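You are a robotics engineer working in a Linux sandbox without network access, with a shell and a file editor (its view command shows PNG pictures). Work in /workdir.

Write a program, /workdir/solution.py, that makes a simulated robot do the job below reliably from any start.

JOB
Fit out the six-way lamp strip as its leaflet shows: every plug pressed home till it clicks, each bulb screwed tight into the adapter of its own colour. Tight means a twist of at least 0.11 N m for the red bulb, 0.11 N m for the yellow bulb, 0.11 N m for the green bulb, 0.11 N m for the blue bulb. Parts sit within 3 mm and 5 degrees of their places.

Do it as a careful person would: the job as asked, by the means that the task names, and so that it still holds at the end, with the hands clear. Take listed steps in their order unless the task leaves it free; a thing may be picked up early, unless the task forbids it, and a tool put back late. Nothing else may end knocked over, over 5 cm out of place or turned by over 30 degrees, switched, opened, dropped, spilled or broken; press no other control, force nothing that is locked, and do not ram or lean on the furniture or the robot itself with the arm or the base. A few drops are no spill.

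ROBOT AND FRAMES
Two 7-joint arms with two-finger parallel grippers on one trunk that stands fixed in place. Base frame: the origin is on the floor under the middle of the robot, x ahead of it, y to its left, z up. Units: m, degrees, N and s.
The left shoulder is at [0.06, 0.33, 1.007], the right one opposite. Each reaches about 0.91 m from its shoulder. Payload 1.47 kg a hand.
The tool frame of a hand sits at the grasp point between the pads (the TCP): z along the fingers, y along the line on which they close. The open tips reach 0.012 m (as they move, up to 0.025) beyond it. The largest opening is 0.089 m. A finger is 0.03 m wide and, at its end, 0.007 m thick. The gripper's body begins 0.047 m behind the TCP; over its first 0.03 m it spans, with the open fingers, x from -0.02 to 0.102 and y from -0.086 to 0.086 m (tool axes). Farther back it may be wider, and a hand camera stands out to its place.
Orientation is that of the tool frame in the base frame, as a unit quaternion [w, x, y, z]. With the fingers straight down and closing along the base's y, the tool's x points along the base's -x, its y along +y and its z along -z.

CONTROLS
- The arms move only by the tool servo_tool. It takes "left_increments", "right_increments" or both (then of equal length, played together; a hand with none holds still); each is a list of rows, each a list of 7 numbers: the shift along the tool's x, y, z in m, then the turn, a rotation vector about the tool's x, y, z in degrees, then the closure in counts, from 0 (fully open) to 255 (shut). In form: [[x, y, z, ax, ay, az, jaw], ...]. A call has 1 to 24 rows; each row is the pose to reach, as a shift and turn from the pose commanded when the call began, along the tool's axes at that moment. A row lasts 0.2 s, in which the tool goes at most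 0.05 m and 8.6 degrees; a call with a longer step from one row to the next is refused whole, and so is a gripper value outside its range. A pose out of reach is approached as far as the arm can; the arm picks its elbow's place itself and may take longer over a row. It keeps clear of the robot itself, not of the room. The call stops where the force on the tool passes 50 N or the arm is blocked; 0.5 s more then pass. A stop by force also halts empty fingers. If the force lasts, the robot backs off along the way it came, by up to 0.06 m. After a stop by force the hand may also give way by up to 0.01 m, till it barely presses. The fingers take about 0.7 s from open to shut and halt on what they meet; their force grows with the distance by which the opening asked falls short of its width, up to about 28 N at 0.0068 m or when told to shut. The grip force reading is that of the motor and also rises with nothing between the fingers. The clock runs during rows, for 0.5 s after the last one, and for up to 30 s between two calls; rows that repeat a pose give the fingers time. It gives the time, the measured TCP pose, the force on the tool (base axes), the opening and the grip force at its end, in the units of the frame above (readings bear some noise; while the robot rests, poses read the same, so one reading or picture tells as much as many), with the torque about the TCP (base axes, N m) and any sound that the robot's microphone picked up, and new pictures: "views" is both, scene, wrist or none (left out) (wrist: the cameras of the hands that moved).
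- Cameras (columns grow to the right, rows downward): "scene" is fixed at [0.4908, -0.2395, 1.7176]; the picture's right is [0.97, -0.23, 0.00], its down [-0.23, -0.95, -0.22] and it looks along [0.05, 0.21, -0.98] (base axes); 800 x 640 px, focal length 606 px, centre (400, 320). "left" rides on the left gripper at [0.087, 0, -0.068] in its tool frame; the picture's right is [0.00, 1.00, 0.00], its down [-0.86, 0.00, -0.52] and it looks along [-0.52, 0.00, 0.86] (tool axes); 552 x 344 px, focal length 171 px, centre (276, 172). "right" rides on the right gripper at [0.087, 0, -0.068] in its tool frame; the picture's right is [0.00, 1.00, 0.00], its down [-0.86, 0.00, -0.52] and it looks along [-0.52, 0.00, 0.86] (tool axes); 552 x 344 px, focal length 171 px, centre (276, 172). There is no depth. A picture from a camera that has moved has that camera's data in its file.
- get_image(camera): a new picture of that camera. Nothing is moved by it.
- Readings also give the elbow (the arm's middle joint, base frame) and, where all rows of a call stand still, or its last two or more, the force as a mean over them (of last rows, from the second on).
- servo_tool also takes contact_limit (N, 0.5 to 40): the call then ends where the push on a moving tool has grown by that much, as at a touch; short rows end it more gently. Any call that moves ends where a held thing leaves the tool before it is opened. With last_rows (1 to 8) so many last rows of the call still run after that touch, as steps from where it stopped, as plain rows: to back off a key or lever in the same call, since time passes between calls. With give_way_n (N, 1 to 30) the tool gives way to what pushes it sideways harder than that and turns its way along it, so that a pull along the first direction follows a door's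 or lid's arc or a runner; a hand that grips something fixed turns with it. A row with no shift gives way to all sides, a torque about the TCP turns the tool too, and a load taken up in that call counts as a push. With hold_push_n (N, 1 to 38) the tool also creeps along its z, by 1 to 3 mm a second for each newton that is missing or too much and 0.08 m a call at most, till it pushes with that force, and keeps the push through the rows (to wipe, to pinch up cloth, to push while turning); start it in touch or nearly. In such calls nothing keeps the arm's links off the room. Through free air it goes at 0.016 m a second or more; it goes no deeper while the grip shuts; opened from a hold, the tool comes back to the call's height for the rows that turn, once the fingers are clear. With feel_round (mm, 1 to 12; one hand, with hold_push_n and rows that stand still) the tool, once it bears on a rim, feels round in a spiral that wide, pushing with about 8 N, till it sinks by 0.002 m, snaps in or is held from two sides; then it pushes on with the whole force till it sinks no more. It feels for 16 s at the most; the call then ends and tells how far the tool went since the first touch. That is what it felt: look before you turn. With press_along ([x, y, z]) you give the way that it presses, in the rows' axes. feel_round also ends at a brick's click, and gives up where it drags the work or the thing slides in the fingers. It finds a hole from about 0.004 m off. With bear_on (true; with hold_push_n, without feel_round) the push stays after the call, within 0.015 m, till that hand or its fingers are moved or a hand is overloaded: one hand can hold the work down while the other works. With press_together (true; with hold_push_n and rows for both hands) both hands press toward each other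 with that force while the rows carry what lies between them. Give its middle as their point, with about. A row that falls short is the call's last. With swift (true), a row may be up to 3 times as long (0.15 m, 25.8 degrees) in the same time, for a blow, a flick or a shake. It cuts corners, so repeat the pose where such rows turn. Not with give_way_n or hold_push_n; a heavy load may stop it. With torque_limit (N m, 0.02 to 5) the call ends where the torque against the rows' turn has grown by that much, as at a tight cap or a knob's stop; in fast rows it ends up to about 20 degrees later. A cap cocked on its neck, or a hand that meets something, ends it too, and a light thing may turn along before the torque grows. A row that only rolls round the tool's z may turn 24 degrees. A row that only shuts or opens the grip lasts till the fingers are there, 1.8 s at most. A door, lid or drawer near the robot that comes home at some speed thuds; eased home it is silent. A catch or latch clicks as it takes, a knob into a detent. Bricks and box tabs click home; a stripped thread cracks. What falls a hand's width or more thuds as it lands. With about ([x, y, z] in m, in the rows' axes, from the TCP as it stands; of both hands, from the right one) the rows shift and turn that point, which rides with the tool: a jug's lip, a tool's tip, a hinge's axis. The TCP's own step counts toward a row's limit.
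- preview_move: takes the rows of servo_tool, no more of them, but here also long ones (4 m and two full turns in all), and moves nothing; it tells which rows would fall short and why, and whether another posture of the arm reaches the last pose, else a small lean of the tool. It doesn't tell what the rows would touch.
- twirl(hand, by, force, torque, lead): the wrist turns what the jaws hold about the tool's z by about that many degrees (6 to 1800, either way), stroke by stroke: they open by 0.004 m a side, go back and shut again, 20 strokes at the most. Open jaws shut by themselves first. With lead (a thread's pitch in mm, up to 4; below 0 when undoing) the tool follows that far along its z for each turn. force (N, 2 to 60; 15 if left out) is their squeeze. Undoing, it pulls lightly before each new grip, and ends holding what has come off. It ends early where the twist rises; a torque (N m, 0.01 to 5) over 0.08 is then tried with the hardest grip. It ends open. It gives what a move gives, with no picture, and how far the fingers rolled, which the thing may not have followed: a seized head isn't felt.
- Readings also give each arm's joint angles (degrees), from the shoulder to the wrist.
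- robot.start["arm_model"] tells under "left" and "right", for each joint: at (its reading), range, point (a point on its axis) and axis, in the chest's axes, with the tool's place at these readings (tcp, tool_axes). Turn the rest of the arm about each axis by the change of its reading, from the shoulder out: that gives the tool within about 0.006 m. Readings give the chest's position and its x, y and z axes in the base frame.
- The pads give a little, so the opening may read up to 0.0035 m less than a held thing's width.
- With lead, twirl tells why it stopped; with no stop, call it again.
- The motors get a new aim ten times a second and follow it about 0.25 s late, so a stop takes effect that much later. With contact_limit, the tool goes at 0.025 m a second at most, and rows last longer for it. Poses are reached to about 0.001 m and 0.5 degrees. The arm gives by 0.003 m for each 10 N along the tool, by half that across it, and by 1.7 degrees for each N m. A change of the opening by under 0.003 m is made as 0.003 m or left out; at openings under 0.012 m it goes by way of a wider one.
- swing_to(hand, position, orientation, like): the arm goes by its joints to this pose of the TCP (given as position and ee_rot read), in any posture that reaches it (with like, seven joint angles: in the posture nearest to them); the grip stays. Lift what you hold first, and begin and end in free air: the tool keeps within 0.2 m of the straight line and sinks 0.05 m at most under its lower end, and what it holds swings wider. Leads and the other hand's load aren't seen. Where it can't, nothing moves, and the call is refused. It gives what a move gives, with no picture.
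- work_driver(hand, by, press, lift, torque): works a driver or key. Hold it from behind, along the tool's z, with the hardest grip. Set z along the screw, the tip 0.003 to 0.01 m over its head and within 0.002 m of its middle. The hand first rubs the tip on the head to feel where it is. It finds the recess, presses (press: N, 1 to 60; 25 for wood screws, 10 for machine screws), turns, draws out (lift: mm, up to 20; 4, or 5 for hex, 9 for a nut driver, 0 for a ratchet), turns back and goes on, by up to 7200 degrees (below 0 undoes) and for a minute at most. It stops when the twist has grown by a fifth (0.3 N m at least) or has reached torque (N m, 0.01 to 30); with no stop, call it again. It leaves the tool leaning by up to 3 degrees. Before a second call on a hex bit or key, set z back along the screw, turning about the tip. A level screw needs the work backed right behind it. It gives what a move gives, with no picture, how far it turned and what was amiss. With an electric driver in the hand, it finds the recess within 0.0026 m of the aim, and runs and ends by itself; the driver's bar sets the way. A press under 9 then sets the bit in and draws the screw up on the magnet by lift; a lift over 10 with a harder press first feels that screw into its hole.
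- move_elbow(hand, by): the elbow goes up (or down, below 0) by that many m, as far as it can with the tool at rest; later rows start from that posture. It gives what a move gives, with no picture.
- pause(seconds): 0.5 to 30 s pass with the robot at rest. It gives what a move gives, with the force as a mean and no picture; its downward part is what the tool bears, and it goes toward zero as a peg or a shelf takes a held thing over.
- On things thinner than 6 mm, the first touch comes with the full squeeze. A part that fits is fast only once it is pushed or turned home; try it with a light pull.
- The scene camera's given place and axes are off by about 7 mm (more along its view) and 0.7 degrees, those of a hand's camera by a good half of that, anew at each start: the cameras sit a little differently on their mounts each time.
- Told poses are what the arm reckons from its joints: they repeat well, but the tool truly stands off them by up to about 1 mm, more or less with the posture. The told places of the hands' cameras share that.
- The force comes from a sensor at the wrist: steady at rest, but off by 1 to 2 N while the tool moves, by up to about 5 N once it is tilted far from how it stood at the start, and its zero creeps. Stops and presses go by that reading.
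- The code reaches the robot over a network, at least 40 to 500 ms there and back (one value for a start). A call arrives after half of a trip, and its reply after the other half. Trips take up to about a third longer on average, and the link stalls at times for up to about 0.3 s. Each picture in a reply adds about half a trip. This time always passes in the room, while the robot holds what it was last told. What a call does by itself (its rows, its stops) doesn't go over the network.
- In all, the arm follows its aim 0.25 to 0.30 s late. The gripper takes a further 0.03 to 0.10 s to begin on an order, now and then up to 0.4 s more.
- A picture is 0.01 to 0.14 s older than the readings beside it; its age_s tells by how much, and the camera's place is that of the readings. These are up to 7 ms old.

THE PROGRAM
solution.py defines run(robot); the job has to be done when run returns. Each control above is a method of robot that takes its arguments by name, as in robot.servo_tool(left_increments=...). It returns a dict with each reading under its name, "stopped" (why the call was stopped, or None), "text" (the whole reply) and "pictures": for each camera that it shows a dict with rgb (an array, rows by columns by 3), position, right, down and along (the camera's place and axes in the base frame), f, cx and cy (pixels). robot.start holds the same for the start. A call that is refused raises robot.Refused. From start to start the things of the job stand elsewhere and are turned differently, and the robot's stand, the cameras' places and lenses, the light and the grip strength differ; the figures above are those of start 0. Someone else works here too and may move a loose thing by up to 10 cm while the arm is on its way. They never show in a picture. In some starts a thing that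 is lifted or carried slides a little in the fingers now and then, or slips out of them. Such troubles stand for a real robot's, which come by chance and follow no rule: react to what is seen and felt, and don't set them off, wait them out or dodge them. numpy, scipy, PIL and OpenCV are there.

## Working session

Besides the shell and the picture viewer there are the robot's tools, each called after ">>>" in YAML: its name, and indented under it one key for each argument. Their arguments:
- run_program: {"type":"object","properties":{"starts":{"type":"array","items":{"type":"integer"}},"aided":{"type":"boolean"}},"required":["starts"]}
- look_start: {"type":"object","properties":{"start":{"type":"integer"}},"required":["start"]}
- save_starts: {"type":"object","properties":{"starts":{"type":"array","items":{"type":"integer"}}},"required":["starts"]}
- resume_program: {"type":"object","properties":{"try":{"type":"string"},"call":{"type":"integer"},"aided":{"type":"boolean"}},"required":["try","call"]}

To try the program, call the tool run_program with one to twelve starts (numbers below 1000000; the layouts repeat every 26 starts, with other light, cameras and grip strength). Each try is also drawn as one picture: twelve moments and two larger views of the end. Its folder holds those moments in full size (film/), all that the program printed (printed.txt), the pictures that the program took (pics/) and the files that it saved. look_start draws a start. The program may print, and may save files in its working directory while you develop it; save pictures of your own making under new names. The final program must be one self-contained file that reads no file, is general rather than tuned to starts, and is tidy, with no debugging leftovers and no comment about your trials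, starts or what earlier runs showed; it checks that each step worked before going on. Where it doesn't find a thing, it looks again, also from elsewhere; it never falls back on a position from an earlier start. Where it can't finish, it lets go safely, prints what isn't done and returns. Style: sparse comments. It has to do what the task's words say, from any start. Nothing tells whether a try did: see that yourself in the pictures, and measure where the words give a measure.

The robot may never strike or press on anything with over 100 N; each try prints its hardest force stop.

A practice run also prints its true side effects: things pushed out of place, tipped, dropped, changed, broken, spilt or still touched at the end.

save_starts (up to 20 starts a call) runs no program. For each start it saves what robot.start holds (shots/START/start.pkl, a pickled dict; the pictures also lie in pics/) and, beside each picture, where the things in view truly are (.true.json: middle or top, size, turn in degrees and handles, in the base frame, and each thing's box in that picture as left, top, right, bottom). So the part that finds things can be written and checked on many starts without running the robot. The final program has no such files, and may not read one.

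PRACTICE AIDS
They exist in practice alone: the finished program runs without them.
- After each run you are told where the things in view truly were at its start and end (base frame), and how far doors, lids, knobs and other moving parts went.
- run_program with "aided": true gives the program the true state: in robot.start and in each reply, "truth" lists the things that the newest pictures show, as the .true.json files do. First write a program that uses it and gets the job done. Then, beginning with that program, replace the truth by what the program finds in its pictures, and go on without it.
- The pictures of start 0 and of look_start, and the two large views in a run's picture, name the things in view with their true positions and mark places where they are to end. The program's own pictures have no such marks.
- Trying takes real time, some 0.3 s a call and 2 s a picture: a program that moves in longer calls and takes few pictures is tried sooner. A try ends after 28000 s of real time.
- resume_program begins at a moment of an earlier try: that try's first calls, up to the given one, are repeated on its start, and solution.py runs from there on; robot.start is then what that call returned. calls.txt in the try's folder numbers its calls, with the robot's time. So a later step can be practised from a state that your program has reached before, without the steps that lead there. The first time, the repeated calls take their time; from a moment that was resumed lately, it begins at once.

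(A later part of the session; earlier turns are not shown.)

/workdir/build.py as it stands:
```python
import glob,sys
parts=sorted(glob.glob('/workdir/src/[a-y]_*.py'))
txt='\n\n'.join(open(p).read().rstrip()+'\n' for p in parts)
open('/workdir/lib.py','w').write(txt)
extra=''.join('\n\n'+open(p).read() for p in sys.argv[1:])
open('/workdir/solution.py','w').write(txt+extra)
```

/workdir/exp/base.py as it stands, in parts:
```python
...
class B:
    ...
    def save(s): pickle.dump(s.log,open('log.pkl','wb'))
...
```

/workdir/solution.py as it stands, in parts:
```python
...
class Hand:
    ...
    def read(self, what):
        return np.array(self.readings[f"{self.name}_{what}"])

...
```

```bash
cd /workdir; cat src/g_plan.py
```

```text
# ---------------------------------------------------------------- planning

# A slant is the angle between the fingers and the part's axis; below zero the camera is on the foot's side.
TOP_SLANTS = (0, 12, -12, 24, -24, 36, -36)
SIDE_SLANTS = (58, 66, 74, 50, 82, -50, -66, -78)
STEM_SLANTS = (-66, -58, -74, -82, -50)
ANY_SLANTS = (90, -90, 78, -78, 102, -102, 66, -66, 114, -114, 50, -50, 126, -126)
# How far the fingertips reach past the part's axis, and the risk of that.
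FIRM_DEPTHS = ((0.0105, 0), (0.0065, 0.4), (0.003, 1.6))
ANY_DEPTHS = (*FIRM_DEPTHS, (0, 2.2), (-0.003, 3.2))
APPROACH, LIFT, HOVER, ENOUGH_ROOM = 0.05, 0.046, 0.011, 0.006

# A roll is a turn about the part's own axis.
Grasp = namedtuple("Grasp", "cost tool opening roll")
Seat = namedtuple("Seat", "cost tool pose roll")
Plan = namedtuple("Plan", "cost hand part tool opening posture goal")


def loose_gap(load):
    return min(load.width + 0.007, FULL_GAP)


def room_at(body, tools, solids, advances):
    p, R = np.array([t.p for t in tools]), np.array([t.R for t in tools])
    return np.min([body.room(p + by * R[:, :, 2], R, solids, ENOUGH_ROOM) for by in advances], 0)


def side_holds(part, slants, depths=FIRM_DEPTHS, heights=None):
    """Ways to hold a part across its axis: the part posed in the tool frame, and a cost."""
    shape = part.shape
    for slant, (k, height), (depth, risk) in product(slants, enumerate(heights or shape.holds), depths):
        axis = turn(EY, -slant) @ -EZ
        cost = 0.25 * k + risk + 0.008 * abs(abs(slant) - abs(slants[0]))
        yield part.moved(along((tip_reach(2 * shape.radius) - depth) * EZ - height * axis, axis, EY)), cost


def end_holds(part):
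    """Ways to hold a part from end to end, for where no finger fits beside it."""
    shape = part.shape
    skews, dip = ((0,), 0) if shape.pins else ((0, -12, 12), 12)
    for sign, skew, offset, (depth, risk) in product((1, -1), skews, (0, -0.007, 0.007), ((0.012, 0.8), (0.007, 1.4))):
        axis = turn(EZ, skew) @ turn(EX, -sign * dip) @ (sign * EY)
        middle = offset * EX + (tip_reach(shape.top - shape.foot) - depth) * EZ
        load = part.moved(along(middle - (shape.top + shape.foot) / 2 * axis, axis))
        yield load.moved(load.pose.shifted(-load.span.mean() * EY)), risk + 0.04 * abs(skew) + 60 * abs(offset)


def grasps(part, load, solids):
    """Clear grasps that give this hold, best first."""
    frame = part.pose if part.upright else along(part.pose.p, part.pose.z, np.cross(EZ, part.pose.z))
    rolls = range(0, 360, 15 if part.upright else 10)
    tools = {roll: frame @ level(0, 0, 0, roll) @ load.pose.inverse() for roll in rolls}
    tools = {roll: tool for roll, tool in tools.items() if tool.z[2] < -0.6 and abs(tool.R[2, 1]) < 0.66}
    best = {}
    for opening in {min(load.width + 2 * play, FULL_GAP) for play in (0.006, 0.004, 0.0025) if tools}:
        growth = tip_reach(load.width) - tip_reach(opening)
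        room = room_at(gripper(opening), tools.values(), solids, (growth, -0.02))
        for (roll, tool), r in zip(tools.items(), np.minimum(room, (opening - load.width) / 2)):
            cost = 4 * shortfall(r, ENOUGH_ROOM) + 1.5 * tool.R[2, 1] ** 2
            if r > 0.0005 and (roll not in best or cost < best[roll].cost):
                best[roll] = Grasp(cost, tool, opening, roll)
    return sorted(best.values(), key=lambda g: g.cost)


class Goal:
    """Places for a part. depth: how far it goes in; keyed: it fits only as given or half a turn on;
    sweep: how far it has to turn there, either way."""

    def __init__(self, sites, holds, depth, keyed=False, sweep=0):
        self.sites, self.holds, self.depth, self.keyed, self.sweep = sites, holds, depth, keyed, sweep
        self.lying = any(site.z[2] < 0.9 for site in sites)

    def seats(self, load, solids):
        """Clear tool poses that put the part there."""
        body, seats = gripper(loose_gap(load), fine=False), []
        for site in self.sites:
            ways = [(site @ level(0, 0, 0, roll), roll) for roll in range(0, 360, 15)]
            ways = [(pose @ load.pose.inverse(), pose, roll) for pose, roll in ways]
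            if self.lying:
                ways = [min(ways, key=lambda w: w[0].z[2])]
            room = room_at(body, [w[0] for w in ways], solids, [0])
            room = np.min([np.roll(room, k) for k in range(-(self.sweep // 15), self.sweep // 15 + 1)], 0)
            seats += [Seat(3 * shortfall(r, ENOUGH_ROOM), *way) for r, way in zip(room, ways) if r > 0.0005]
        return seats

    def station(self, seat):
        """The hover pose, then the poses that the arm has to reach."""
        turned = [about(seat.pose.p, seat.pose.z, k * self.sweep) @ seat.tool for k in (-1, 1) if self.sweep]
        return [seat.tool.shifted((self.depth + HOVER) * EZ), seat.tool, *turned]


def within_reach(hand, options, count):
    """The best few grasps or seats, judged also by how far out the wrist is."""
    shoulder, ranked = hand.chain.shoulder, []
    for k, option in enumerate(options):
        span = np.linalg.norm(option.tool.at(-0.247 * EZ) - shoulder)
        lean = option.tool.z[:2] @ unit(shoulder - option.tool.p)[:2]
        if 0.2 < span < 0.725:
            ranked.append((option.cost + 12 * max(span - 0.62, 0.36 - span, 0) + 0.3 * lean, k))
    return [options[k] for _, k in sorted(ranked)[:count]]


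def plan_move(part, goal, hands, solids, luck):
    """The cheapest way to take a part that also lets the same hand put it at the goal, or None."""
    ways = []
    for load, cost in goal.holds:
        picks = grasps(part, load, solids)
        if picks:
            ways.append((cost + picks[0].cost + load.stem_hidden + luck(), load, picks))
    best = None
    for least, load, picks in sorted(ways, key=lambda w: w[0]):
        if best and best.cost < least + 0.8:
            break
        seats = goal.seats(load, solids)
        for hand in hands:
            near_seats, near_picks = within_reach(hand, seats, 16), within_reach(hand, picks, 24 if part.upright else 3)
            if not (near_seats and near_picks):
                continue
            stations = [(g.tool @ Pose(-APPROACH * EZ), g.tool) for g in near_picks]
            q_pick, pick_cost = hand.chain.postures(stations, hand.q, solids)
            q_seat, seat_cost = hand.chain.postures([goal.station(s) for s in near_seats], hand.q, solids)
            pick_cost += np.array([[g.cost + luck()] for g in near_picks]) + 0.3 * effort(hand.q, q_pick)
            seat_cost += np.array([[s.cost] for s in near_seats])
            way = np.array([[np.inf if goal.keyed and (g.roll - s.roll) % 180 else np.linalg.norm(g.tool.p - s.tool.p)
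                             for s in near_seats] for g in near_picks])
            onward = seat_cost + way[:, None, :, None] + effort(q_pick[:, :, None, None], q_seat)
            total = pick_cost + onward.min((2, 3))
            i, k = np.unravel_index(total.argmin(), total.shape)
            whole = total[i, k] + least - picks[0].cost + 0.5 * hand.parked
            if whole < (best.cost if best else np.inf):
                best = Plan(whole, hand, part, near_picks[i].tool, near_picks[i].opening, q_pick[i, k], goal)
    return best


def plan_turning(part, hands, solids, luck):
    """The best grip from above for turning a part to and fro where it stands, or None."""
    ways = [(cost + 40 / sweep + luck(), sweep, load) for load, cost in side_holds(part, TOP_SLANTS)
            for sweep in (75, 45, 30, 15)]
    best = None
    for least, sweep, load in sorted(ways, key=lambda w: w[0]):
        if best and best.cost < least + 0.8:
            break
        goal = Goal([part.pose], [], 0, sweep=sweep)
        seats = goal.seats(load, solids)
        for hand in hands:
            if near := within_reach(hand, seats, 16):
                stations = [[s.tool @ Pose(-APPROACH * EZ), *goal.station(s)[1:]] for s in near]
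                q, cost = hand.chain.postures(stations, hand.q, solids)
                cost += least + np.array([[s.cost] for s in near]) + 0.3 * effort(hand.q, q) + 0.5 * hand.parked
                i, k = np.unravel_index(cost.argmin(), cost.shape)
                if cost[i, k] < (best.cost if best else np.inf):
                    best = Plan(cost[i, k], hand, part, near[i].tool, loose_gap(load), q[i, k], goal)
    return best
```

```bash
cd /workdir; python3 build.py; cp solution.py tmp/final_v2.py; rm -rf tmp/src_v2; cp -r src tmp/src_v2; wc solution.py; grep -n "open(\|pickle\|truth\|LOG\|print(" solution.py; python3 -m pyflakes solution.py 2>&1 | head; awk 'length>120' solution.py | wc -l; head -30 solution.py
```

```text
  2134  12820 104103 solution.py
2108:            print(setback)
2128:        print(setback)
2134:    print("Not done: " + ", ".join(left) if left else "The lamp strip is fitted out.")
python3.13: No module named pyflakes
0
"""Fit out the six-way lamp strip: night lights, adapters, then the bulbs, in the leaflet's order."""
from collections import namedtuple
from contextlib import suppress
from functools import lru_cache
from itertools import product

import cv2
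import numpy as np
from scipy.ndimage import map_coordinates
from scipy.spatial.transform import Rotation

MM = 1e-3
EX, EY, EZ = np.eye(3)

# The kit's measures. Rack and strip frames: origin mid top face, x along, y toward the leaflet.
RACK_HALF, RACK_HEIGHT = np.array([204, 67.5]) * MM, 25 * MM
HOLES = np.array([[x, y, 0] for y in (-40, 40) for x in (-86, 86)]) * MM
SLOTS = np.array([[x, y, 0] for y in (-40, 40) for x in (-172, 0, 172)]) * MM
HOLE_RADIUS, SLOT_HALF = 13.55 * MM, np.array([12, 2.6]) * MM
TABLE_CORNER = np.array([-248, -136]) * MM
STRIP_HALF, STRIP_HEIGHT = np.array([196, 27]) * MM, 50 * MM
SOCKETS = np.array([[64 * (i - 2.5), 0, 0] for i in range(6)]) * MM
SOCKET_RADIUS, SOCKET_DEPTH, SOCKET_TURN = 19.2 * MM, 17 * MM, 45.0
PIN_SPREAD, PIN_LENGTH, PIN_HOLE_RADIUS = 9.5 * MM, 19 * MM, 2.45 * MM
HOLE_DEPTH, THREAD_DEPTH, THREAD_LEAD, THREAD_TURN = 23 * MM, 13.7 * MM, 3.6 * MM, 720
FULL_GAP = 88.8 * MM


def unit(v):
    v = np.asarray(v, float)
```

>>> run_program:
  starts: [265,266,267,268,269,270,271,272,273,274,275,276]

```text
start 265: the program ran to its end; ended at 1186 s after 604 calls; force stops 0; side effects: none; picture: runs/057_start265/film.png
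truly, at the start (base frame, m): dome night light middle [0.732, -0.177, 0.753], turned 66.0 degrees; dome night light middle [0.466, -0.215, 0.753], turned 71.0 degrees; red bulb adapter middle [0.379, -0.147, 0.75], turned -59.0 degrees; yellow bulb adapter middle [0.631, -0.088, 0.75], turned -100.0 degrees; green bulb adapter middle [0.592, -0.031, 0.75], turned 132.0 degrees; blue bulb adapter middle [0.737, -0.327, 0.75], turned 11.0 degrees; red bulb middle [0.537, 0.03, 0.749], turned -44.0 degrees; yellow bulb middle [0.568, -0.301, 0.749], turned 147.0 degrees; green bulb middle [0.46, 0.089, 0.749], turned -71.0 degrees; blue bulb middle [0.658, -0.385, 0.749], turned -134.0 degrees
truly, at the end (base frame, m): dome night light middle [0.736, -0.078, 0.781], turned 180.0 degrees; dome night light middle [0.601, 0.057, 0.781], turned -180.0 degrees; red bulb adapter middle [0.556, 0.103, 0.785], turned 180.0 degrees; yellow bulb adapter middle [0.646, 0.012, 0.785], turned 180.0 degrees; green bulb adapter middle [0.691, -0.033, 0.785], turned 180.0 degrees; blue bulb adapter middle [0.782, -0.124, 0.785], turned 180.0 degrees; red bulb middle [0.557, 0.103, 0.841], turned -89.0 degrees; yellow bulb middle [0.646, 0.012, 0.841], turned -177.0 degrees; green bulb middle [0.692, -0.033, 0.841], turned 114.0 degrees; blue bulb middle [0.782, -0.123, 0.841], turned -143.0 degrees
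The lamp strip is fitted out.

start 266: the program ran to its end; ended at 1319 s after 652 calls; force stops 0; side effects: none; picture: runs/057_start266/film.png
truly, at the start (base frame, m): dome night light middle [0.462, -0.197, 0.754], turned -144.0 degrees; dome night light middle [0.374, 0.164, 0.754], turned -139.0 degrees; red bulb adapter middle [0.346, -0.094, 0.75], turned 166.0 degrees; yellow bulb adapter middle [0.714, -0.17, 0.75], turned -62.0 degrees; green bulb adapter middle [0.663, -0.235, 0.75], turned 83.0 degrees; blue bulb adapter middle [0.564, -0.217, 0.777], turned -45.0 degrees; red bulb middle [0.531, -0.285, 0.749], turned -124.0 degrees; yellow bulb middle [0.464, 0.08, 0.749], turned -122.0 degrees; green bulb middle [0.259, 0.037, 0.749], turned 103.0 degrees; blue bulb middle [0.61, -0.052, 0.749], turned -51.0 degrees; lamp strip leaflet middle [0.718, 0.153, 0.863], turned -44.0 degrees; stand post middle [0.714, -0.29, 0.8], turned -45.0 degrees
truly, at the end (base frame, m): dome night light middle [0.665, -0.008, 0.781], turned -180.0 degrees; dome night light middle [0.53, 0.128, 0.781], turned 0.0 degrees; red bulb adapter middle [0.485, 0.173, 0.785], turned -180.0 degrees; yellow bulb adapter middle [0.575, 0.083, 0.785], turned 0.0 degrees; green bulb adapter middle [0.621, 0.038, 0.785], turned 180.0 degrees; blue bulb adapter middle [0.711, -0.053, 0.785], turned 0.0 degrees; red bulb middle [0.484, 0.174, 0.841], turned -75.0 degrees; yellow bulb middle [0.575, 0.083, 0.841], turned -156.0 degrees; green bulb middle [0.621, 0.038, 0.841], turned -115.0 degrees; blue bulb middle [0.71, -0.053, 0.841], turned -175.0 degrees
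the blue bulb is not where it was
The lamp strip is fitted out.

start 267: the program ran to its end; ended at 1521 s after 687 calls; force stops 0; side effects: none; picture: runs/057_start267/film.png
truly, at the start (base frame, m): dome night light middle [0.468, 0.171, 0.754], turned 45.0 degrees; dome night light middle [0.53, 0.095, 0.754], turned -173.0 degrees; red bulb adapter middle [0.349, -0.011, 0.75], turned 94.0 degrees; yellow bulb adapter middle [0.537, -0.117, 0.777], turned -125.0 degrees; green bulb adapter middle [0.607, -0.003, 0.75], turned -134.0 degrees; blue bulb adapter middle [0.695, -0.21, 0.75], turned -119.0 degrees; red bulb middle [0.614, -0.255, 0.749], turned 136.0 degrees; yellow bulb middle [0.437, -0.109, 0.749], turned -67.0 degrees; green bulb middle [0.284, 0.099, 0.747], turned 139.0 degrees; blue bulb middle [0.753, -0.126, 0.749], turned -85.0 degrees; lamp strip leaflet middle [0.731, 0.204, 0.863], turned -45.0 degrees; stand post middle [0.75, -0.255, 0.8], turned -45.0 degrees; stopper rod middle [0.791, -0.214, 0.806], turned -45.0 degrees
truly, at the end (base frame, m): dome night light middle [0.701, 0.028, 0.781], turned 0.0 degrees; dome night light middle [0.565, 0.163, 0.781], turned 180.0 degrees; red bulb adapter middle [0.52, 0.209, 0.785], turned 180.0 degrees; yellow bulb adapter middle [0.611, 0.118, 0.785], turned 180.0 degrees; green bulb adapter middle [0.656, 0.073, 0.785], turned 0.0 degrees; blue bulb adapter middle [0.747, -0.018, 0.785], turned 180.0 degrees; red bulb middle [0.52, 0.209, 0.841], turned 175.0 degrees; yellow bulb middle [0.611, 0.118, 0.841], turned -169.0 degrees; green bulb middle [0.656, 0.073, 0.841], turned 151.0 degrees; blue bulb middle [0.747, -0.018, 0.841], turned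 -175.0 degrees
the yellow bulb is not where it was
the green bulb is not where it was
The lamp strip is fitted out.

start 268: the program ran to its end; ended at 1406 s after 619 calls; force stops 0; side effects: none; picture: runs/057_start268/film.png
truly, at the start (base frame, m): dome night light middle [0.231, 0.109, 0.754], turned 101.0 degrees; dome night light middle [0.411, 0.208, 0.754], turned -57.0 degrees; red bulb adapter middle [0.293, 0.042, 0.75], turned 122.0 degrees; yellow bulb adapter middle [0.669, -0.063, 0.751], turned -133.0 degrees; green bulb adapter middle [0.656, -0.154, 0.75], turned 20.0 degrees; blue bulb adapter middle [0.513, -0.175, 0.75], turned 110.0 degrees; red bulb middle [0.449, -0.135, 0.749], turned -126.0 degrees; yellow bulb middle [0.438, 0.093, 0.772], turned -45.0 degrees; green bulb middle [0.542, 0.077, 0.749], turned -141.0 degrees; blue bulb middle [0.389, -0.05, 0.749], turned -53.0 degrees; stand post middle [0.714, -0.219, 0.8], turned -45.0 degrees; stopper rod middle [0.755, -0.178, 0.806], turned -45.0 degrees; lamp strip leaflet middle [0.759, 0.225, 0.863], turned -44.0 degrees; spacer sleeve middle [0.728, -0.325, 0.745], turned -45.0 degrees; bean hopper middle [0.806, -0.127, 0.778], turned -45.0 degrees
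truly, at the end (base frame, m): dome night light middle [0.665, 0.063, 0.781], turned -180.0 degrees; dome night light middle [0.53, 0.199, 0.781], turned 180.0 degrees; red bulb adapter middle [0.485, 0.244, 0.785], turned 180.0 degrees; yellow bulb adapter middle [0.576, 0.154, 0.785], turned 180.0 degrees; green bulb adapter middle [0.621, 0.108, 0.785], turned 180.0 degrees; blue bulb adapter middle [0.711, 0.018, 0.785], turned 0.0 degrees; red bulb middle [0.485, 0.244, 0.841], turned -87.0 degrees; yellow bulb middle [0.577, 0.154, 0.841], turned -36.0 degrees; green bulb middle [0.622, 0.109, 0.841], turned -107.0 degrees; blue bulb middle [0.711, 0.018, 0.841], turned 148.0 degrees
the blue bulb is not where it was
The lamp strip is fitted out.

start 269: the program ran to its end; ended at 1268 s after 615 calls; force stops 0; side effects: none; picture: runs/057_start269/film.png
truly, at the start (base frame, m): dome night light middle [0.356, -0.242, 0.754], turned 149.0 degrees; dome night light middle [0.538, -0.037, 0.755], turned -79.0 degrees; red bulb adapter middle [0.316, 0.221, 0.75], turned 112.0 degrees; yellow bulb adapter middle [0.542, 0.154, 0.752], turned -91.0 degrees; green bulb adapter middle [0.526, -0.13, 0.75], turned 168.0 degrees; blue bulb adapter middle [0.34, -0.153, 0.75], turned -99.0 degrees; red bulb middle [0.342, 0.029, 0.749], turned -87.0 degrees; yellow bulb middle [0.463, 0.253, 0.749], turned 8.0 degrees; green bulb middle [0.354, 0.149, 0.768], turned 173.0 degrees; blue bulb middle [0.481, -0.223, 0.749], turned 140.0 degrees; stopper rod middle [0.508, -0.31, 0.806], turned -90.0 degrees; bean hopper middle [0.58, -0.31, 0.778], turned -90.0 degrees; stand post middle [0.45, -0.31, 0.8], turned -90.0 degrees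; lamp strip leaflet middle [0.773, -0.009, 0.863], turned -94.0 degrees; spacer sleeve middle [0.385, -0.395, 0.745], turned -90.0 degrees; stand base middle [0.59, -0.495, 0.741], turned -90.0 degrees
truly, at the end (base frame, m): dome night light middle [0.615, -0.076, 0.781], turned 135.0 degrees; dome night light middle [0.615, 0.116, 0.781], turned -45.0 degrees; red bulb adapter middle [0.616, 0.18, 0.785], turned 135.0 degrees; yellow bulb adapter middle [0.615, 0.052, 0.785], turned -45.0 degrees; green bulb adapter middle [0.615, -0.012, 0.785], turned 135.0 degrees; blue bulb adapter middle [0.616, -0.14, 0.785], turned 135.0 degrees; red bulb middle [0.616, 0.179, 0.841], turned -179.0 degrees; yellow bulb middle [0.615, 0.052, 0.841], turned 164.0 degrees; green bulb middle [0.615, -0.012, 0.841], turned -165.0 degrees; blue bulb middle [0.615, -0.14, 0.841], turned -131.0 degrees
the red bulb is not where it was
The lamp strip is fitted out.

start 270: the program ran to its end; ended at 1277 s after 613 calls; force stops 0; side effects: none; picture: runs/057_start270/film.png
truly, at the start (base frame, m): dome night light middle [0.523, -0.288, 0.754], turned -72.0 degrees; dome night light middle [0.548, -0.011, 0.753], turned -143.0 degrees; red bulb adapter middle [0.442, 0.089, 0.75], turned -129.0 degrees; yellow bulb adapter middle [0.716, -0.156, 0.75], turned 130.0 degrees; green bulb adapter middle [0.444, -0.171, 0.751], turned 30.0 degrees; blue bulb adapter middle [0.673, -0.346, 0.75], turned -49.0 degrees; red bulb middle [0.704, -0.259, 0.749], turned 129.0 degrees; yellow bulb middle [0.296, -0.038, 0.749], turned -34.0 degrees; green bulb middle [0.389, -0.114, 0.749], turned -12.0 degrees; blue bulb middle [0.669, -0.116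, 0.75], turned -123.0 degrees; stand post middle [0.75, -0.325, 0.8], turned -45.0 degrees; lamp strip leaflet middle [0.79, 0.087, 0.863], turned -47.0 degrees; stopper rod middle [0.791, -0.284, 0.806], turned -45.0 degrees; spacer sleeve middle [0.764, -0.431, 0.745], turned -45.0 degrees
truly, at the end (base frame, m): dome night light middle [0.565, 0.092, 0.781], turned -180.0 degrees; dome night light middle [0.701, -0.043, 0.781], turned -180.0 degrees; red bulb adapter middle [0.52, 0.138, 0.785], turned 180.0 degrees; yellow bulb adapter middle [0.611, 0.047, 0.785], turned 180.0 degrees; green bulb adapter middle [0.656, 0.002, 0.785], turned 180.0 degrees; blue bulb adapter middle [0.747, -0.088, 0.785], turned 180.0 degrees; red bulb middle [0.519, 0.138, 0.841], turned 167.0 degrees; yellow bulb middle [0.61, 0.047, 0.841], turned -47.0 degrees; green bulb middle [0.655, 0.002, 0.841], turned -85.0 degrees; blue bulb middle [0.747, -0.089, 0.841], turned -144.0 degrees
The lamp strip is fitted out.

start 271: the program ran to its end; ended at 1291 s after 629 calls; force stops 0; side effects: none; picture: runs/057_start271/film.png
truly, at the start (base frame, m): dome night light middle [0.341, -0.027, 0.754], turned 149.0 degrees; dome night light middle [0.398, 0.18, 0.753], turned -97.0 degrees; red bulb adapter middle [0.356, 0.062, 0.777], turned -45.0 degrees; yellow bulb adapter middle [0.602, 0.032, 0.754], turned -113.0 degrees; green bulb adapter middle [0.425, -0.11, 0.75], turned 174.0 degrees; blue bulb adapter middle [0.749, -0.097, 0.756], turned -161.0 degrees; red bulb middle [0.663, -0.054, 0.749], turned -119.0 degrees; yellow bulb middle [0.493, 0.131, 0.749], turned 96.0 degrees; green bulb middle [0.538, -0.214, 0.749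], turned -117.0 degrees; blue bulb middle [0.594, -0.27, 0.749], turned -143.0 degrees; lamp strip leaflet middle [0.74, 0.21, 0.863], turned -47.0 degrees; stand post middle [0.75, -0.255, 0.8], turned -45.0 degrees; stopper rod middle [0.791, -0.214, 0.806], turned -45.0 degrees
truly, at the end (base frame, m): dome night light middle [0.701, 0.028, 0.781], turned 180.0 degrees; yellow bulb adapter middle [0.61, 0.118, 0.785], turned 180.0 degrees; green bulb adapter middle [0.656, 0.073, 0.785], turned 180.0 degrees; blue bulb adapter middle [0.746, -0.018, 0.785], turned 0.0 degrees; yellow bulb middle [0.61, 0.119, 0.841], turned 179.0 degrees; green bulb middle [0.655, 0.073, 0.841], turned -121.0 degrees; blue bulb middle [0.746, -0.018, 0.841], turned -53.0 degrees
The lamp strip is fitted out.

start 272: the program ran to its end; ended at 1438 s after 660 calls; force stops 0; side effects: none; picture: runs/057_start272/film.png
truly, at the start (base frame, m): dome night light middle [0.705, -0.208, 0.754], turned -94.0 degrees; dome night light middle [0.312, 0.015, 0.753], turned 20.0 degrees; red bulb adapter middle [0.518, 0.097, 0.75], turned -62.0 degrees; yellow bulb adapter middle [0.462, -0.114, 0.75], turned 47.0 degrees; green bulb adapter middle [0.658, -0.288, 0.75], turned -74.0 degrees; blue bulb adapter middle [0.528, -0.193, 0.751], turned -158.0 degrees; red bulb middle [0.727, -0.08, 0.752], turned 102.0 degrees; yellow bulb middle [0.473, 0.057, 0.772], turned -45.0 degrees; green bulb middle [0.376, -0.052, 0.752], turned 121.0 degrees; blue bulb middle [0.592, 0.036, 0.749], turned -16.0 degrees; lamp strip leaflet middle [0.768, 0.218, 0.863], turned -44.0 degrees
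truly, at the end (base frame, m): dome night light middle [0.701, 0.027, 0.781], turned -180.0 degrees; dome night light middle [0.566, 0.163, 0.781], turned 180.0 degrees; red bulb adapter middle [0.52, 0.209, 0.785], turned 180.0 degrees; yellow bulb adapter middle [0.611, 0.118, 0.785], turned 180.0 degrees; green bulb adapter middle [0.656, 0.073, 0.785], turned 0.0 degrees; blue bulb adapter middle [0.746, -0.018, 0.785], turned 180.0 degrees; red bulb middle [0.52, 0.209, 0.841], turned 160.0 degrees; yellow bulb middle [0.61, 0.118, 0.841], turned -20.0 degrees; green bulb middle [0.655, 0.072, 0.841], turned -107.0 degrees; blue bulb middle [0.745, -0.018, 0.841], turned -128.0 degrees
The lamp strip is fitted out.

start 273: the program ran to its end; ended at 1427 s after 692 calls; force stops 0; side effects: none; picture: runs/057_start273/film.png
truly, at the start (base frame, m): dome night light middle [0.324, -0.008, 0.754], turned -148.0 degrees; dome night light middle [0.344, 0.208, 0.753], turned -31.0 degrees; red bulb adapter middle [0.282, 0.155, 0.751], turned 143.0 degrees; yellow bulb adapter middle [0.284, 0.044, 0.75], turned 3.0 degrees; green bulb adapter middle [0.642, -0.178, 0.75], turned -141.0 degrees; blue bulb adapter middle [0.464, -0.129, 0.75], turned -61.0 degrees; red bulb middle [0.618, 0.027, 0.752], turned -163.0 degrees; yellow bulb middle [0.51, 0.092, 0.749], turned 142.0 degrees; green bulb middle [0.538, -0.246, 0.747], turned -90.0 degrees; blue bulb middle [0.684, -0.101, 0.749], turned -72.0 degrees; stand post middle [0.714, -0.219, 0.8], turned -45.0 degrees; lamp strip leaflet middle [0.731, 0.258, 0.863], turned -45.0 degrees; stopper rod middle [0.755, -0.178, 0.806], turned -45.0 degrees; spacer sleeve middle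 [0.728, -0.325, 0.745], turned -45.0 degrees; bean hopper middle [0.806, -0.127, 0.778], turned -45.0 degrees
truly, at the end (base frame, m): dome night light middle [0.53, 0.199, 0.781], turned -180.0 degrees; dome night light middle [0.666, 0.063, 0.781], turned -180.0 degrees; red bulb adapter middle [0.485, 0.244, 0.785], turned 180.0 degrees; yellow bulb adapter middle [0.575, 0.153, 0.785], turned 0.0 degrees; green bulb adapter middle [0.619, 0.108, 0.785], turned 0.0 degrees; blue bulb adapter middle [0.711, 0.017, 0.785], turned 180.0 degrees; red bulb middle [0.484, 0.243, 0.841], turned 179.0 degrees; yellow bulb middle [0.575, 0.154, 0.841], turned 169.0 degrees; green bulb middle [0.618, 0.108, 0.841], turned -54.0 degrees; blue bulb middle [0.711, 0.017, 0.841], turned -96.0 degrees
the yellow bulb is not where it was
no way to bring the red bulb to its place
The lamp strip is fitted out.

start 274: the program ran to its end; ended at 1545 s after 735 calls; force stops 0; side effects: none; picture: runs/057_start274/film.png
truly, at the start (base frame, m): dome night light middle [0.341, -0.033, 0.754], turned -126.0 degrees; dome night light middle [0.524, 0.1, 0.753], turned 50.0 degrees; red bulb adapter middle [0.302, 0.041, 0.75], turned 139.0 degrees; yellow bulb adapter middle [0.698, -0.095, 0.75], turned -126.0 degrees; green bulb adapter middle [0.7, -0.182, 0.75], turned 21.0 degrees; blue bulb adapter middle [0.59, -0.063, 0.777], turned -97.0 degrees; red bulb middle [0.422, -0.092, 0.749], turned 137.0 degrees; yellow bulb middle [0.595, 0.034, 0.749], turned -38.0 degrees; green bulb middle [0.459, 0.146, 0.749], turned -134.0 degrees; blue bulb middle [0.628, -0.239, 0.749], turned -165.0 degrees; lamp strip leaflet middle [0.75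, 0.194, 0.863], turned -42.0 degrees
truly, at the end (base frame, m): dome night light middle [0.565, 0.163, 0.781], turned -180.0 degrees; dome night light middle [0.701, 0.028, 0.781], turned 180.0 degrees; red bulb adapter middle [0.52, 0.209, 0.785], turned 180.0 degrees; yellow bulb adapter middle [0.61, 0.118, 0.785], turned 180.0 degrees; green bulb adapter middle [0.656, 0.073, 0.785], turned 0.0 degrees; blue bulb adapter middle [0.746, -0.018, 0.785], turned 180.0 degrees; red bulb middle [0.52, 0.209, 0.841], turned -131.0 degrees; yellow bulb middle [0.61, 0.119, 0.841], turned -69.0 degrees; green bulb middle [0.655, 0.073, 0.841], turned -142.0 degrees; blue bulb middle [0.746, -0.018, 0.841], turned 173.0 degrees
no way to bring the blue adapter to its place
no way to bring the blue adapter to its place
The lamp strip is fitted out.

start 275: the program ran to its end; ended at 1289 s after 603 calls; force stops 0; side effects: none; picture: runs/057_start275/film.png
truly, at the start (base frame, m): dome night light middle [0.6, -0.225, 0.753], turned 176.0 degrees; dome night light middle [0.577, 0.187, 0.754], turned -170.0 degrees; red bulb adapter middle [0.415, 0.209, 0.75], turned 171.0 degrees; yellow bulb adapter middle [0.59, 0.067, 0.75], turned 159.0 degrees; green bulb adapter middle [0.585, -0.097, 0.75], turned 161.0 degrees; blue bulb adapter middle [0.423, -0.26, 0.75], turned -16.0 degrees; red bulb middle [0.379, -0.063, 0.749], turned 61.0 degrees; yellow bulb middle [0.394, 0.042, 0.749], turned 26.0 degrees; green bulb middle [0.388, 0.129, 0.749], turned 107.0 degrees; blue bulb middle [0.519, -0.274, 0.749], turned 131.0 degrees; stand post middle [0.5, -0.36, 0.8], turned -90.0 degrees; stopper rod middle [0.558, -0.36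, 0.806], turned -90.0 degrees
truly, at the end (base frame, m): dome night light middle [0.665, 0.066, 0.781], turned 135.0 degrees; dome night light middle [0.665, -0.126, 0.781], turned 135.0 degrees; red bulb adapter middle [0.665, 0.13, 0.785], turned 135.0 degrees; yellow bulb adapter middle [0.665, 0.002, 0.785], turned 135.0 degrees; green bulb adapter middle [0.665, -0.062, 0.785], turned 135.0 degrees; blue bulb adapter middle [0.665, -0.19, 0.785], turned 135.0 degrees; red bulb middle [0.665, 0.131, 0.841], turned 172.0 degrees; yellow bulb middle [0.665, 0.003, 0.841], turned 102.0 degrees; green bulb middle [0.665, -0.063, 0.841], turned -146.0 degrees; blue bulb middle [0.664, -0.189, 0.841], turned -102.0 degrees
The lamp strip is fitted out.

start 276: the program ran to its end; ended at 1424 s after 639 calls; force stops 0; side effects: none; picture: runs/057_start276/film.png
truly, at the start (base frame, m): dome night light middle [0.221, -0.191, 0.754], turned 106.0 degrees; dome night light middle [0.447, -0.245, 0.753], turned 16.0 degrees; red bulb adapter middle [0.226, -0.295, 0.75], turned 82.0 degrees; yellow bulb adapter middle [0.425, -0.391, 0.75], turned -179.0 degrees; green bulb adapter middle [0.239, -0.619, 0.75], turned 55.0 degrees; blue bulb adapter middle [0.346, -0.686, 0.75], turned -168.0 degrees; red bulb middle [0.232, -0.428, 0.749], turned 79.0 degrees; yellow bulb middle [0.441, -0.509, 0.749], turned -63.0 degrees; green bulb middle [0.426, -0.581, 0.749], turned 180.0 degrees; blue bulb middle [0.375, -0.516, 0.772], turned -90.0 degrees; lamp strip leaflet middle [0.698, -0.449, 0.863], turned -89.0 degrees; stopper rod middle [0.408, -0.76, 0.806], turned -90.0 degrees; bean hopper middle [0.48, -0.76, 0.778],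 turned -90.0 degrees; stand post middle [0.35, -0.76, 0.8], turned -90.0 degrees
truly, at the end (base frame, m): dome night light middle [0.515, -0.526, 0.781], turned -45.0 degrees; dome night light middle [0.515, -0.334, 0.781], turned 135.0 degrees; red bulb adapter middle [0.515, -0.27, 0.785], turned -45.0 degrees; yellow bulb adapter middle [0.515, -0.398, 0.785], turned -45.0 degrees; green bulb adapter middle [0.516, -0.462, 0.785], turned -45.0 degrees; blue bulb adapter middle [0.516, -0.59, 0.785], turned 135.0 degrees; red bulb middle [0.515, -0.269, 0.841], turned -23.0 degrees; yellow bulb middle [0.515, -0.398, 0.841], turned -90.0 degrees; green bulb middle [0.515, -0.462, 0.841], turned 169.0 degrees; blue bulb middle [0.515, -0.59, 0.841], turned -79.0 degrees; stand post middle [0.35, -0.76, 0.8], turned -90.0 degrees
no way to bring the night light to its place
the green bulb is not where it was
The lamp strip is fitted out.
```

View /workdir/runs/057_start271/film.png

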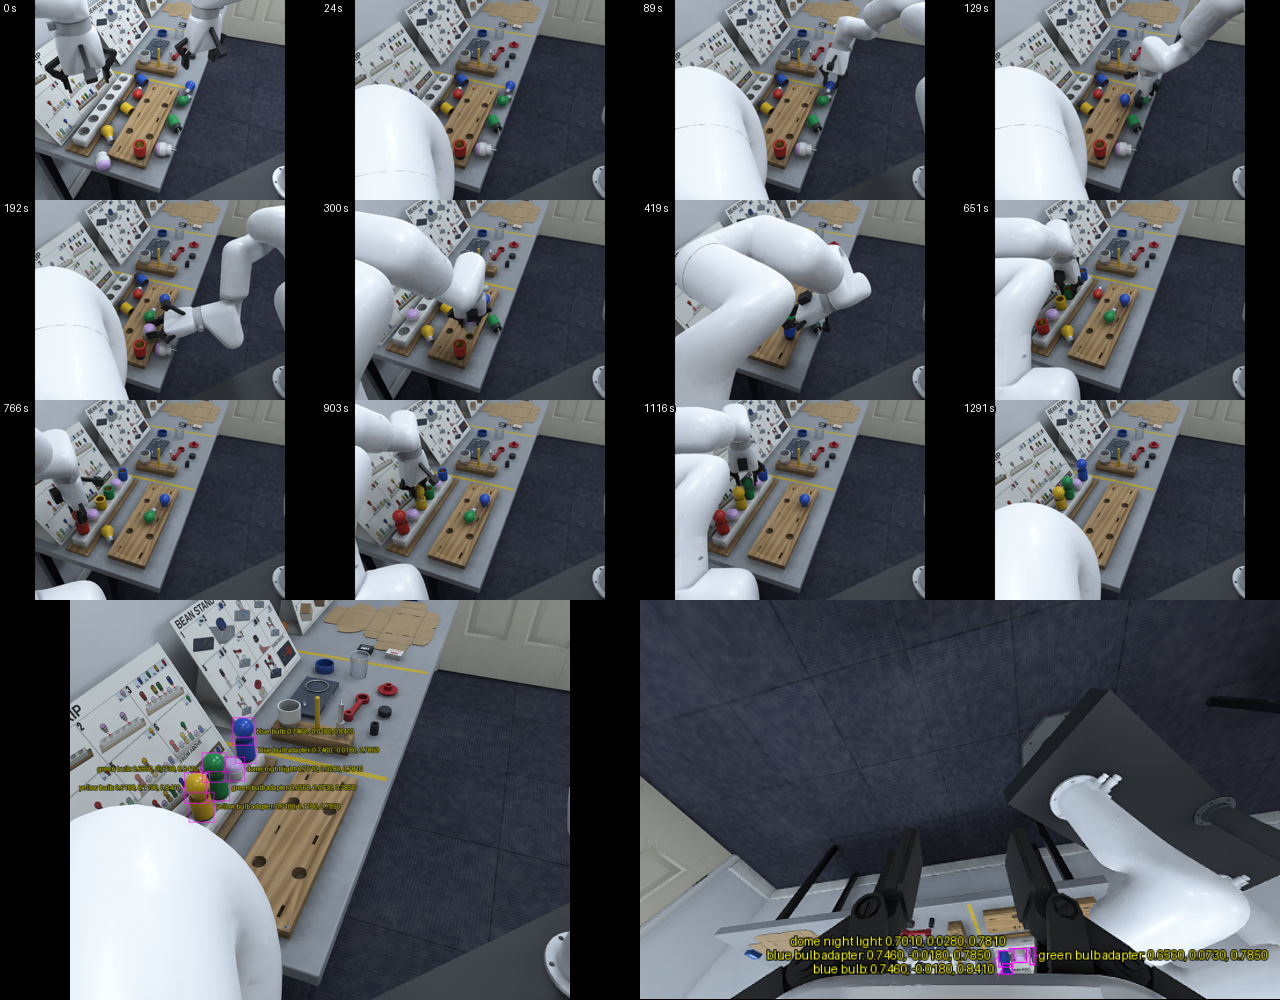

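```bash
cd /workdir; tail -22 runs/057_start271/calls.txt; ls runs/057_start271/pics | tail -6; ls runs/057_start271
```

```text
608 1257.2 s servo_tool
609 1258.6 s servo_tool
610 1260.1 s servo_tool
611 1261.5 s servo_tool
612 1262.6 s servo_tool
613 1264.4 s servo_tool
614 1266.0 s servo_tool
615 1268.1 s servo_tool
616 1269.6 s servo_tool
617 1270.9 s servo_tool
618 1272.3 s servo_tool
619 1273.4 s servo_tool
620 1276.6 s servo_tool
621 1278.2 s servo_tool
622 1280.5 s servo_tool
623 1281.9 s servo_tool
624 1283.0 s servo_tool
625 1284.2 s servo_tool
626 1285.8 s swing_to
627 1287.1 s swing_to
628 1289.7 s swing_to
629 1290.6 s swing_to
599_left.json
599_left.png
602_left.json
602_left.png
610_left.json
610_left.png
calls.txt
film
film.png
pics
printed.txt
solution.py
```

```bash
cd /workdir; python3 - <<'E'
from PIL import Image
import glob
d='runs/057_start271/'
ims=[Image.open(d+'pics/'+n).convert('RGB').resize((828,516)) for n in ('599_left.png','602_left.png','610_left.png')]
f=sorted(glob.glob(d+'film/*'))[-2]
ims.append(Image.open(f).convert('RGB').resize((645,516)))
W=Image.new('RGB',(1656,1032))
for i,im in enumerate(ims): W.paste(im,((i%2)*828,(i//2)*516))
W.save('tmp/a.png')
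E
cmp solution.py runs/057_start271/solution.py && echo same; cat runs/057_start*/printed.txt | sort | uniq -c
```

```text
same
     12 The lamp strip is fitted out.
      2 no way to bring the blue adapter to its place
      1 no way to bring the night light to its place
      1 no way to bring the red bulb to its place
      2 the blue bulb is not where it was
      2 the green bulb is not where it was
      1 the red bulb is not where it was
      2 the yellow bulb is not where it was
```

View /workdir/tmp/a.png

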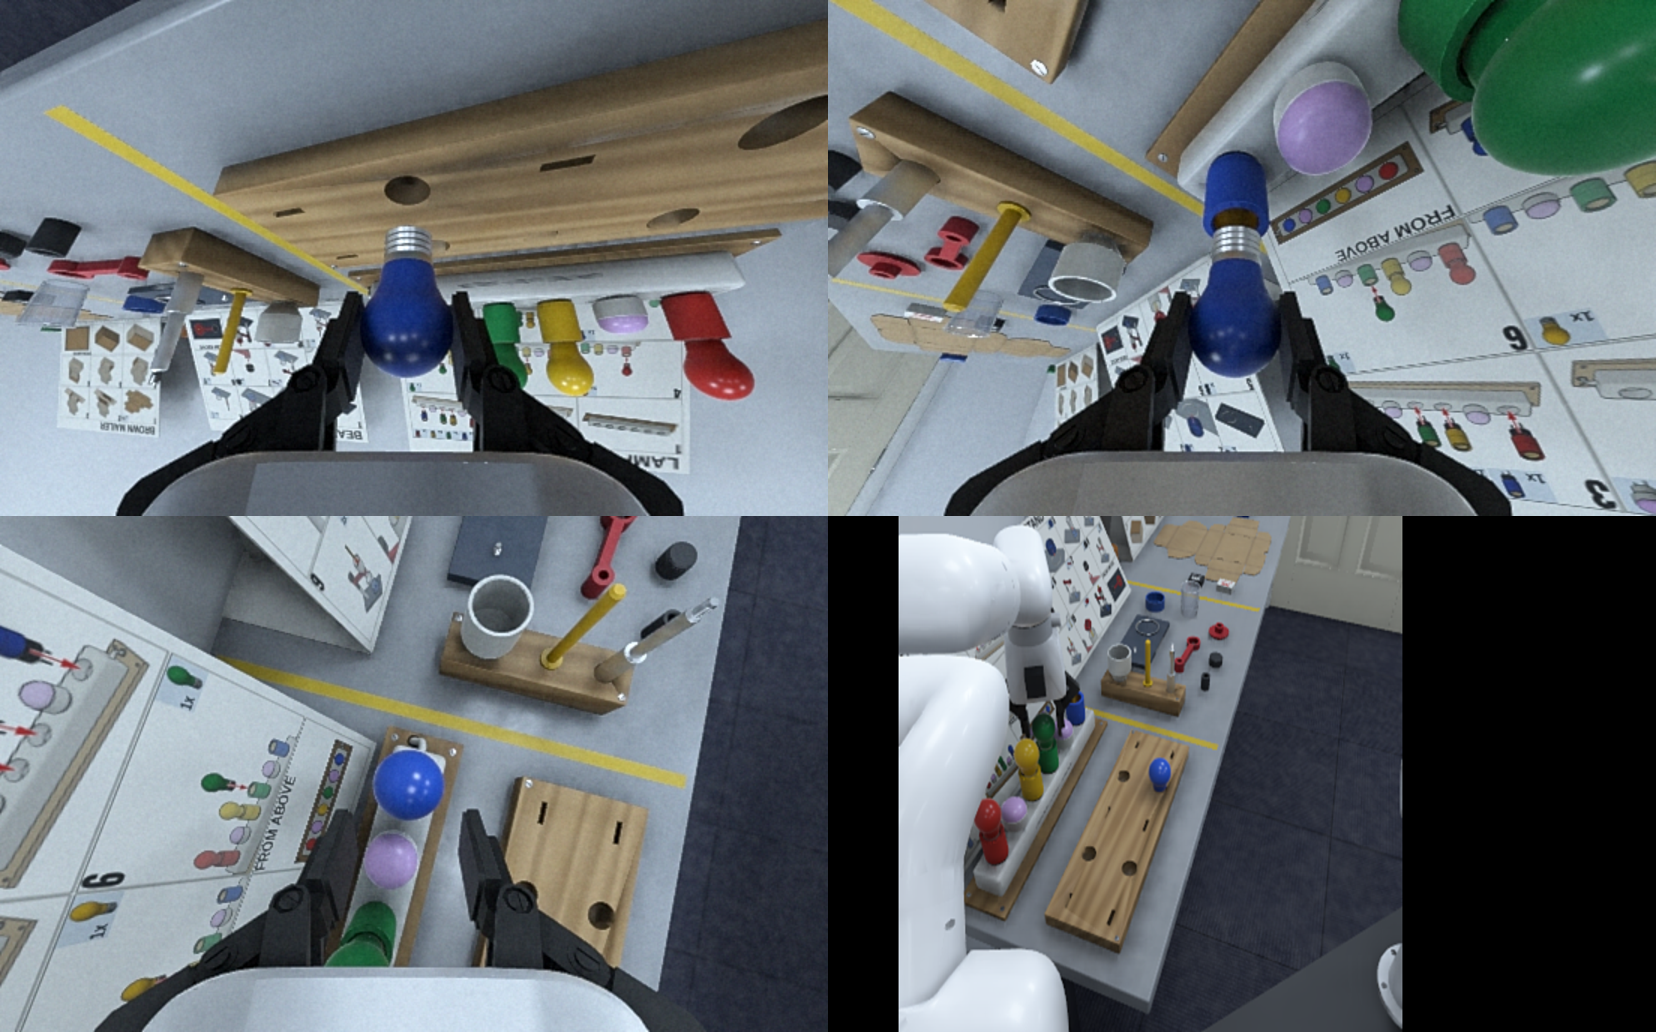

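```bash
cd /workdir; cmp solution.py tmp/final_v2.py && echo "solution = tested build"; grep -n -i -E "(#|\"\"\").*(layout|trial|earlier run|start [0-9]|debug|todo)" solution.py; grep -n -E "\bopen\(|pickle|truth|np\.load|imread|imwrite|sleep" solution.py; python3 -c "import ast;ast.parse(open('solution.py').read());print('parses')"; grep -c "#" solution.py
```

```text
solution = tested build
parses
24
```

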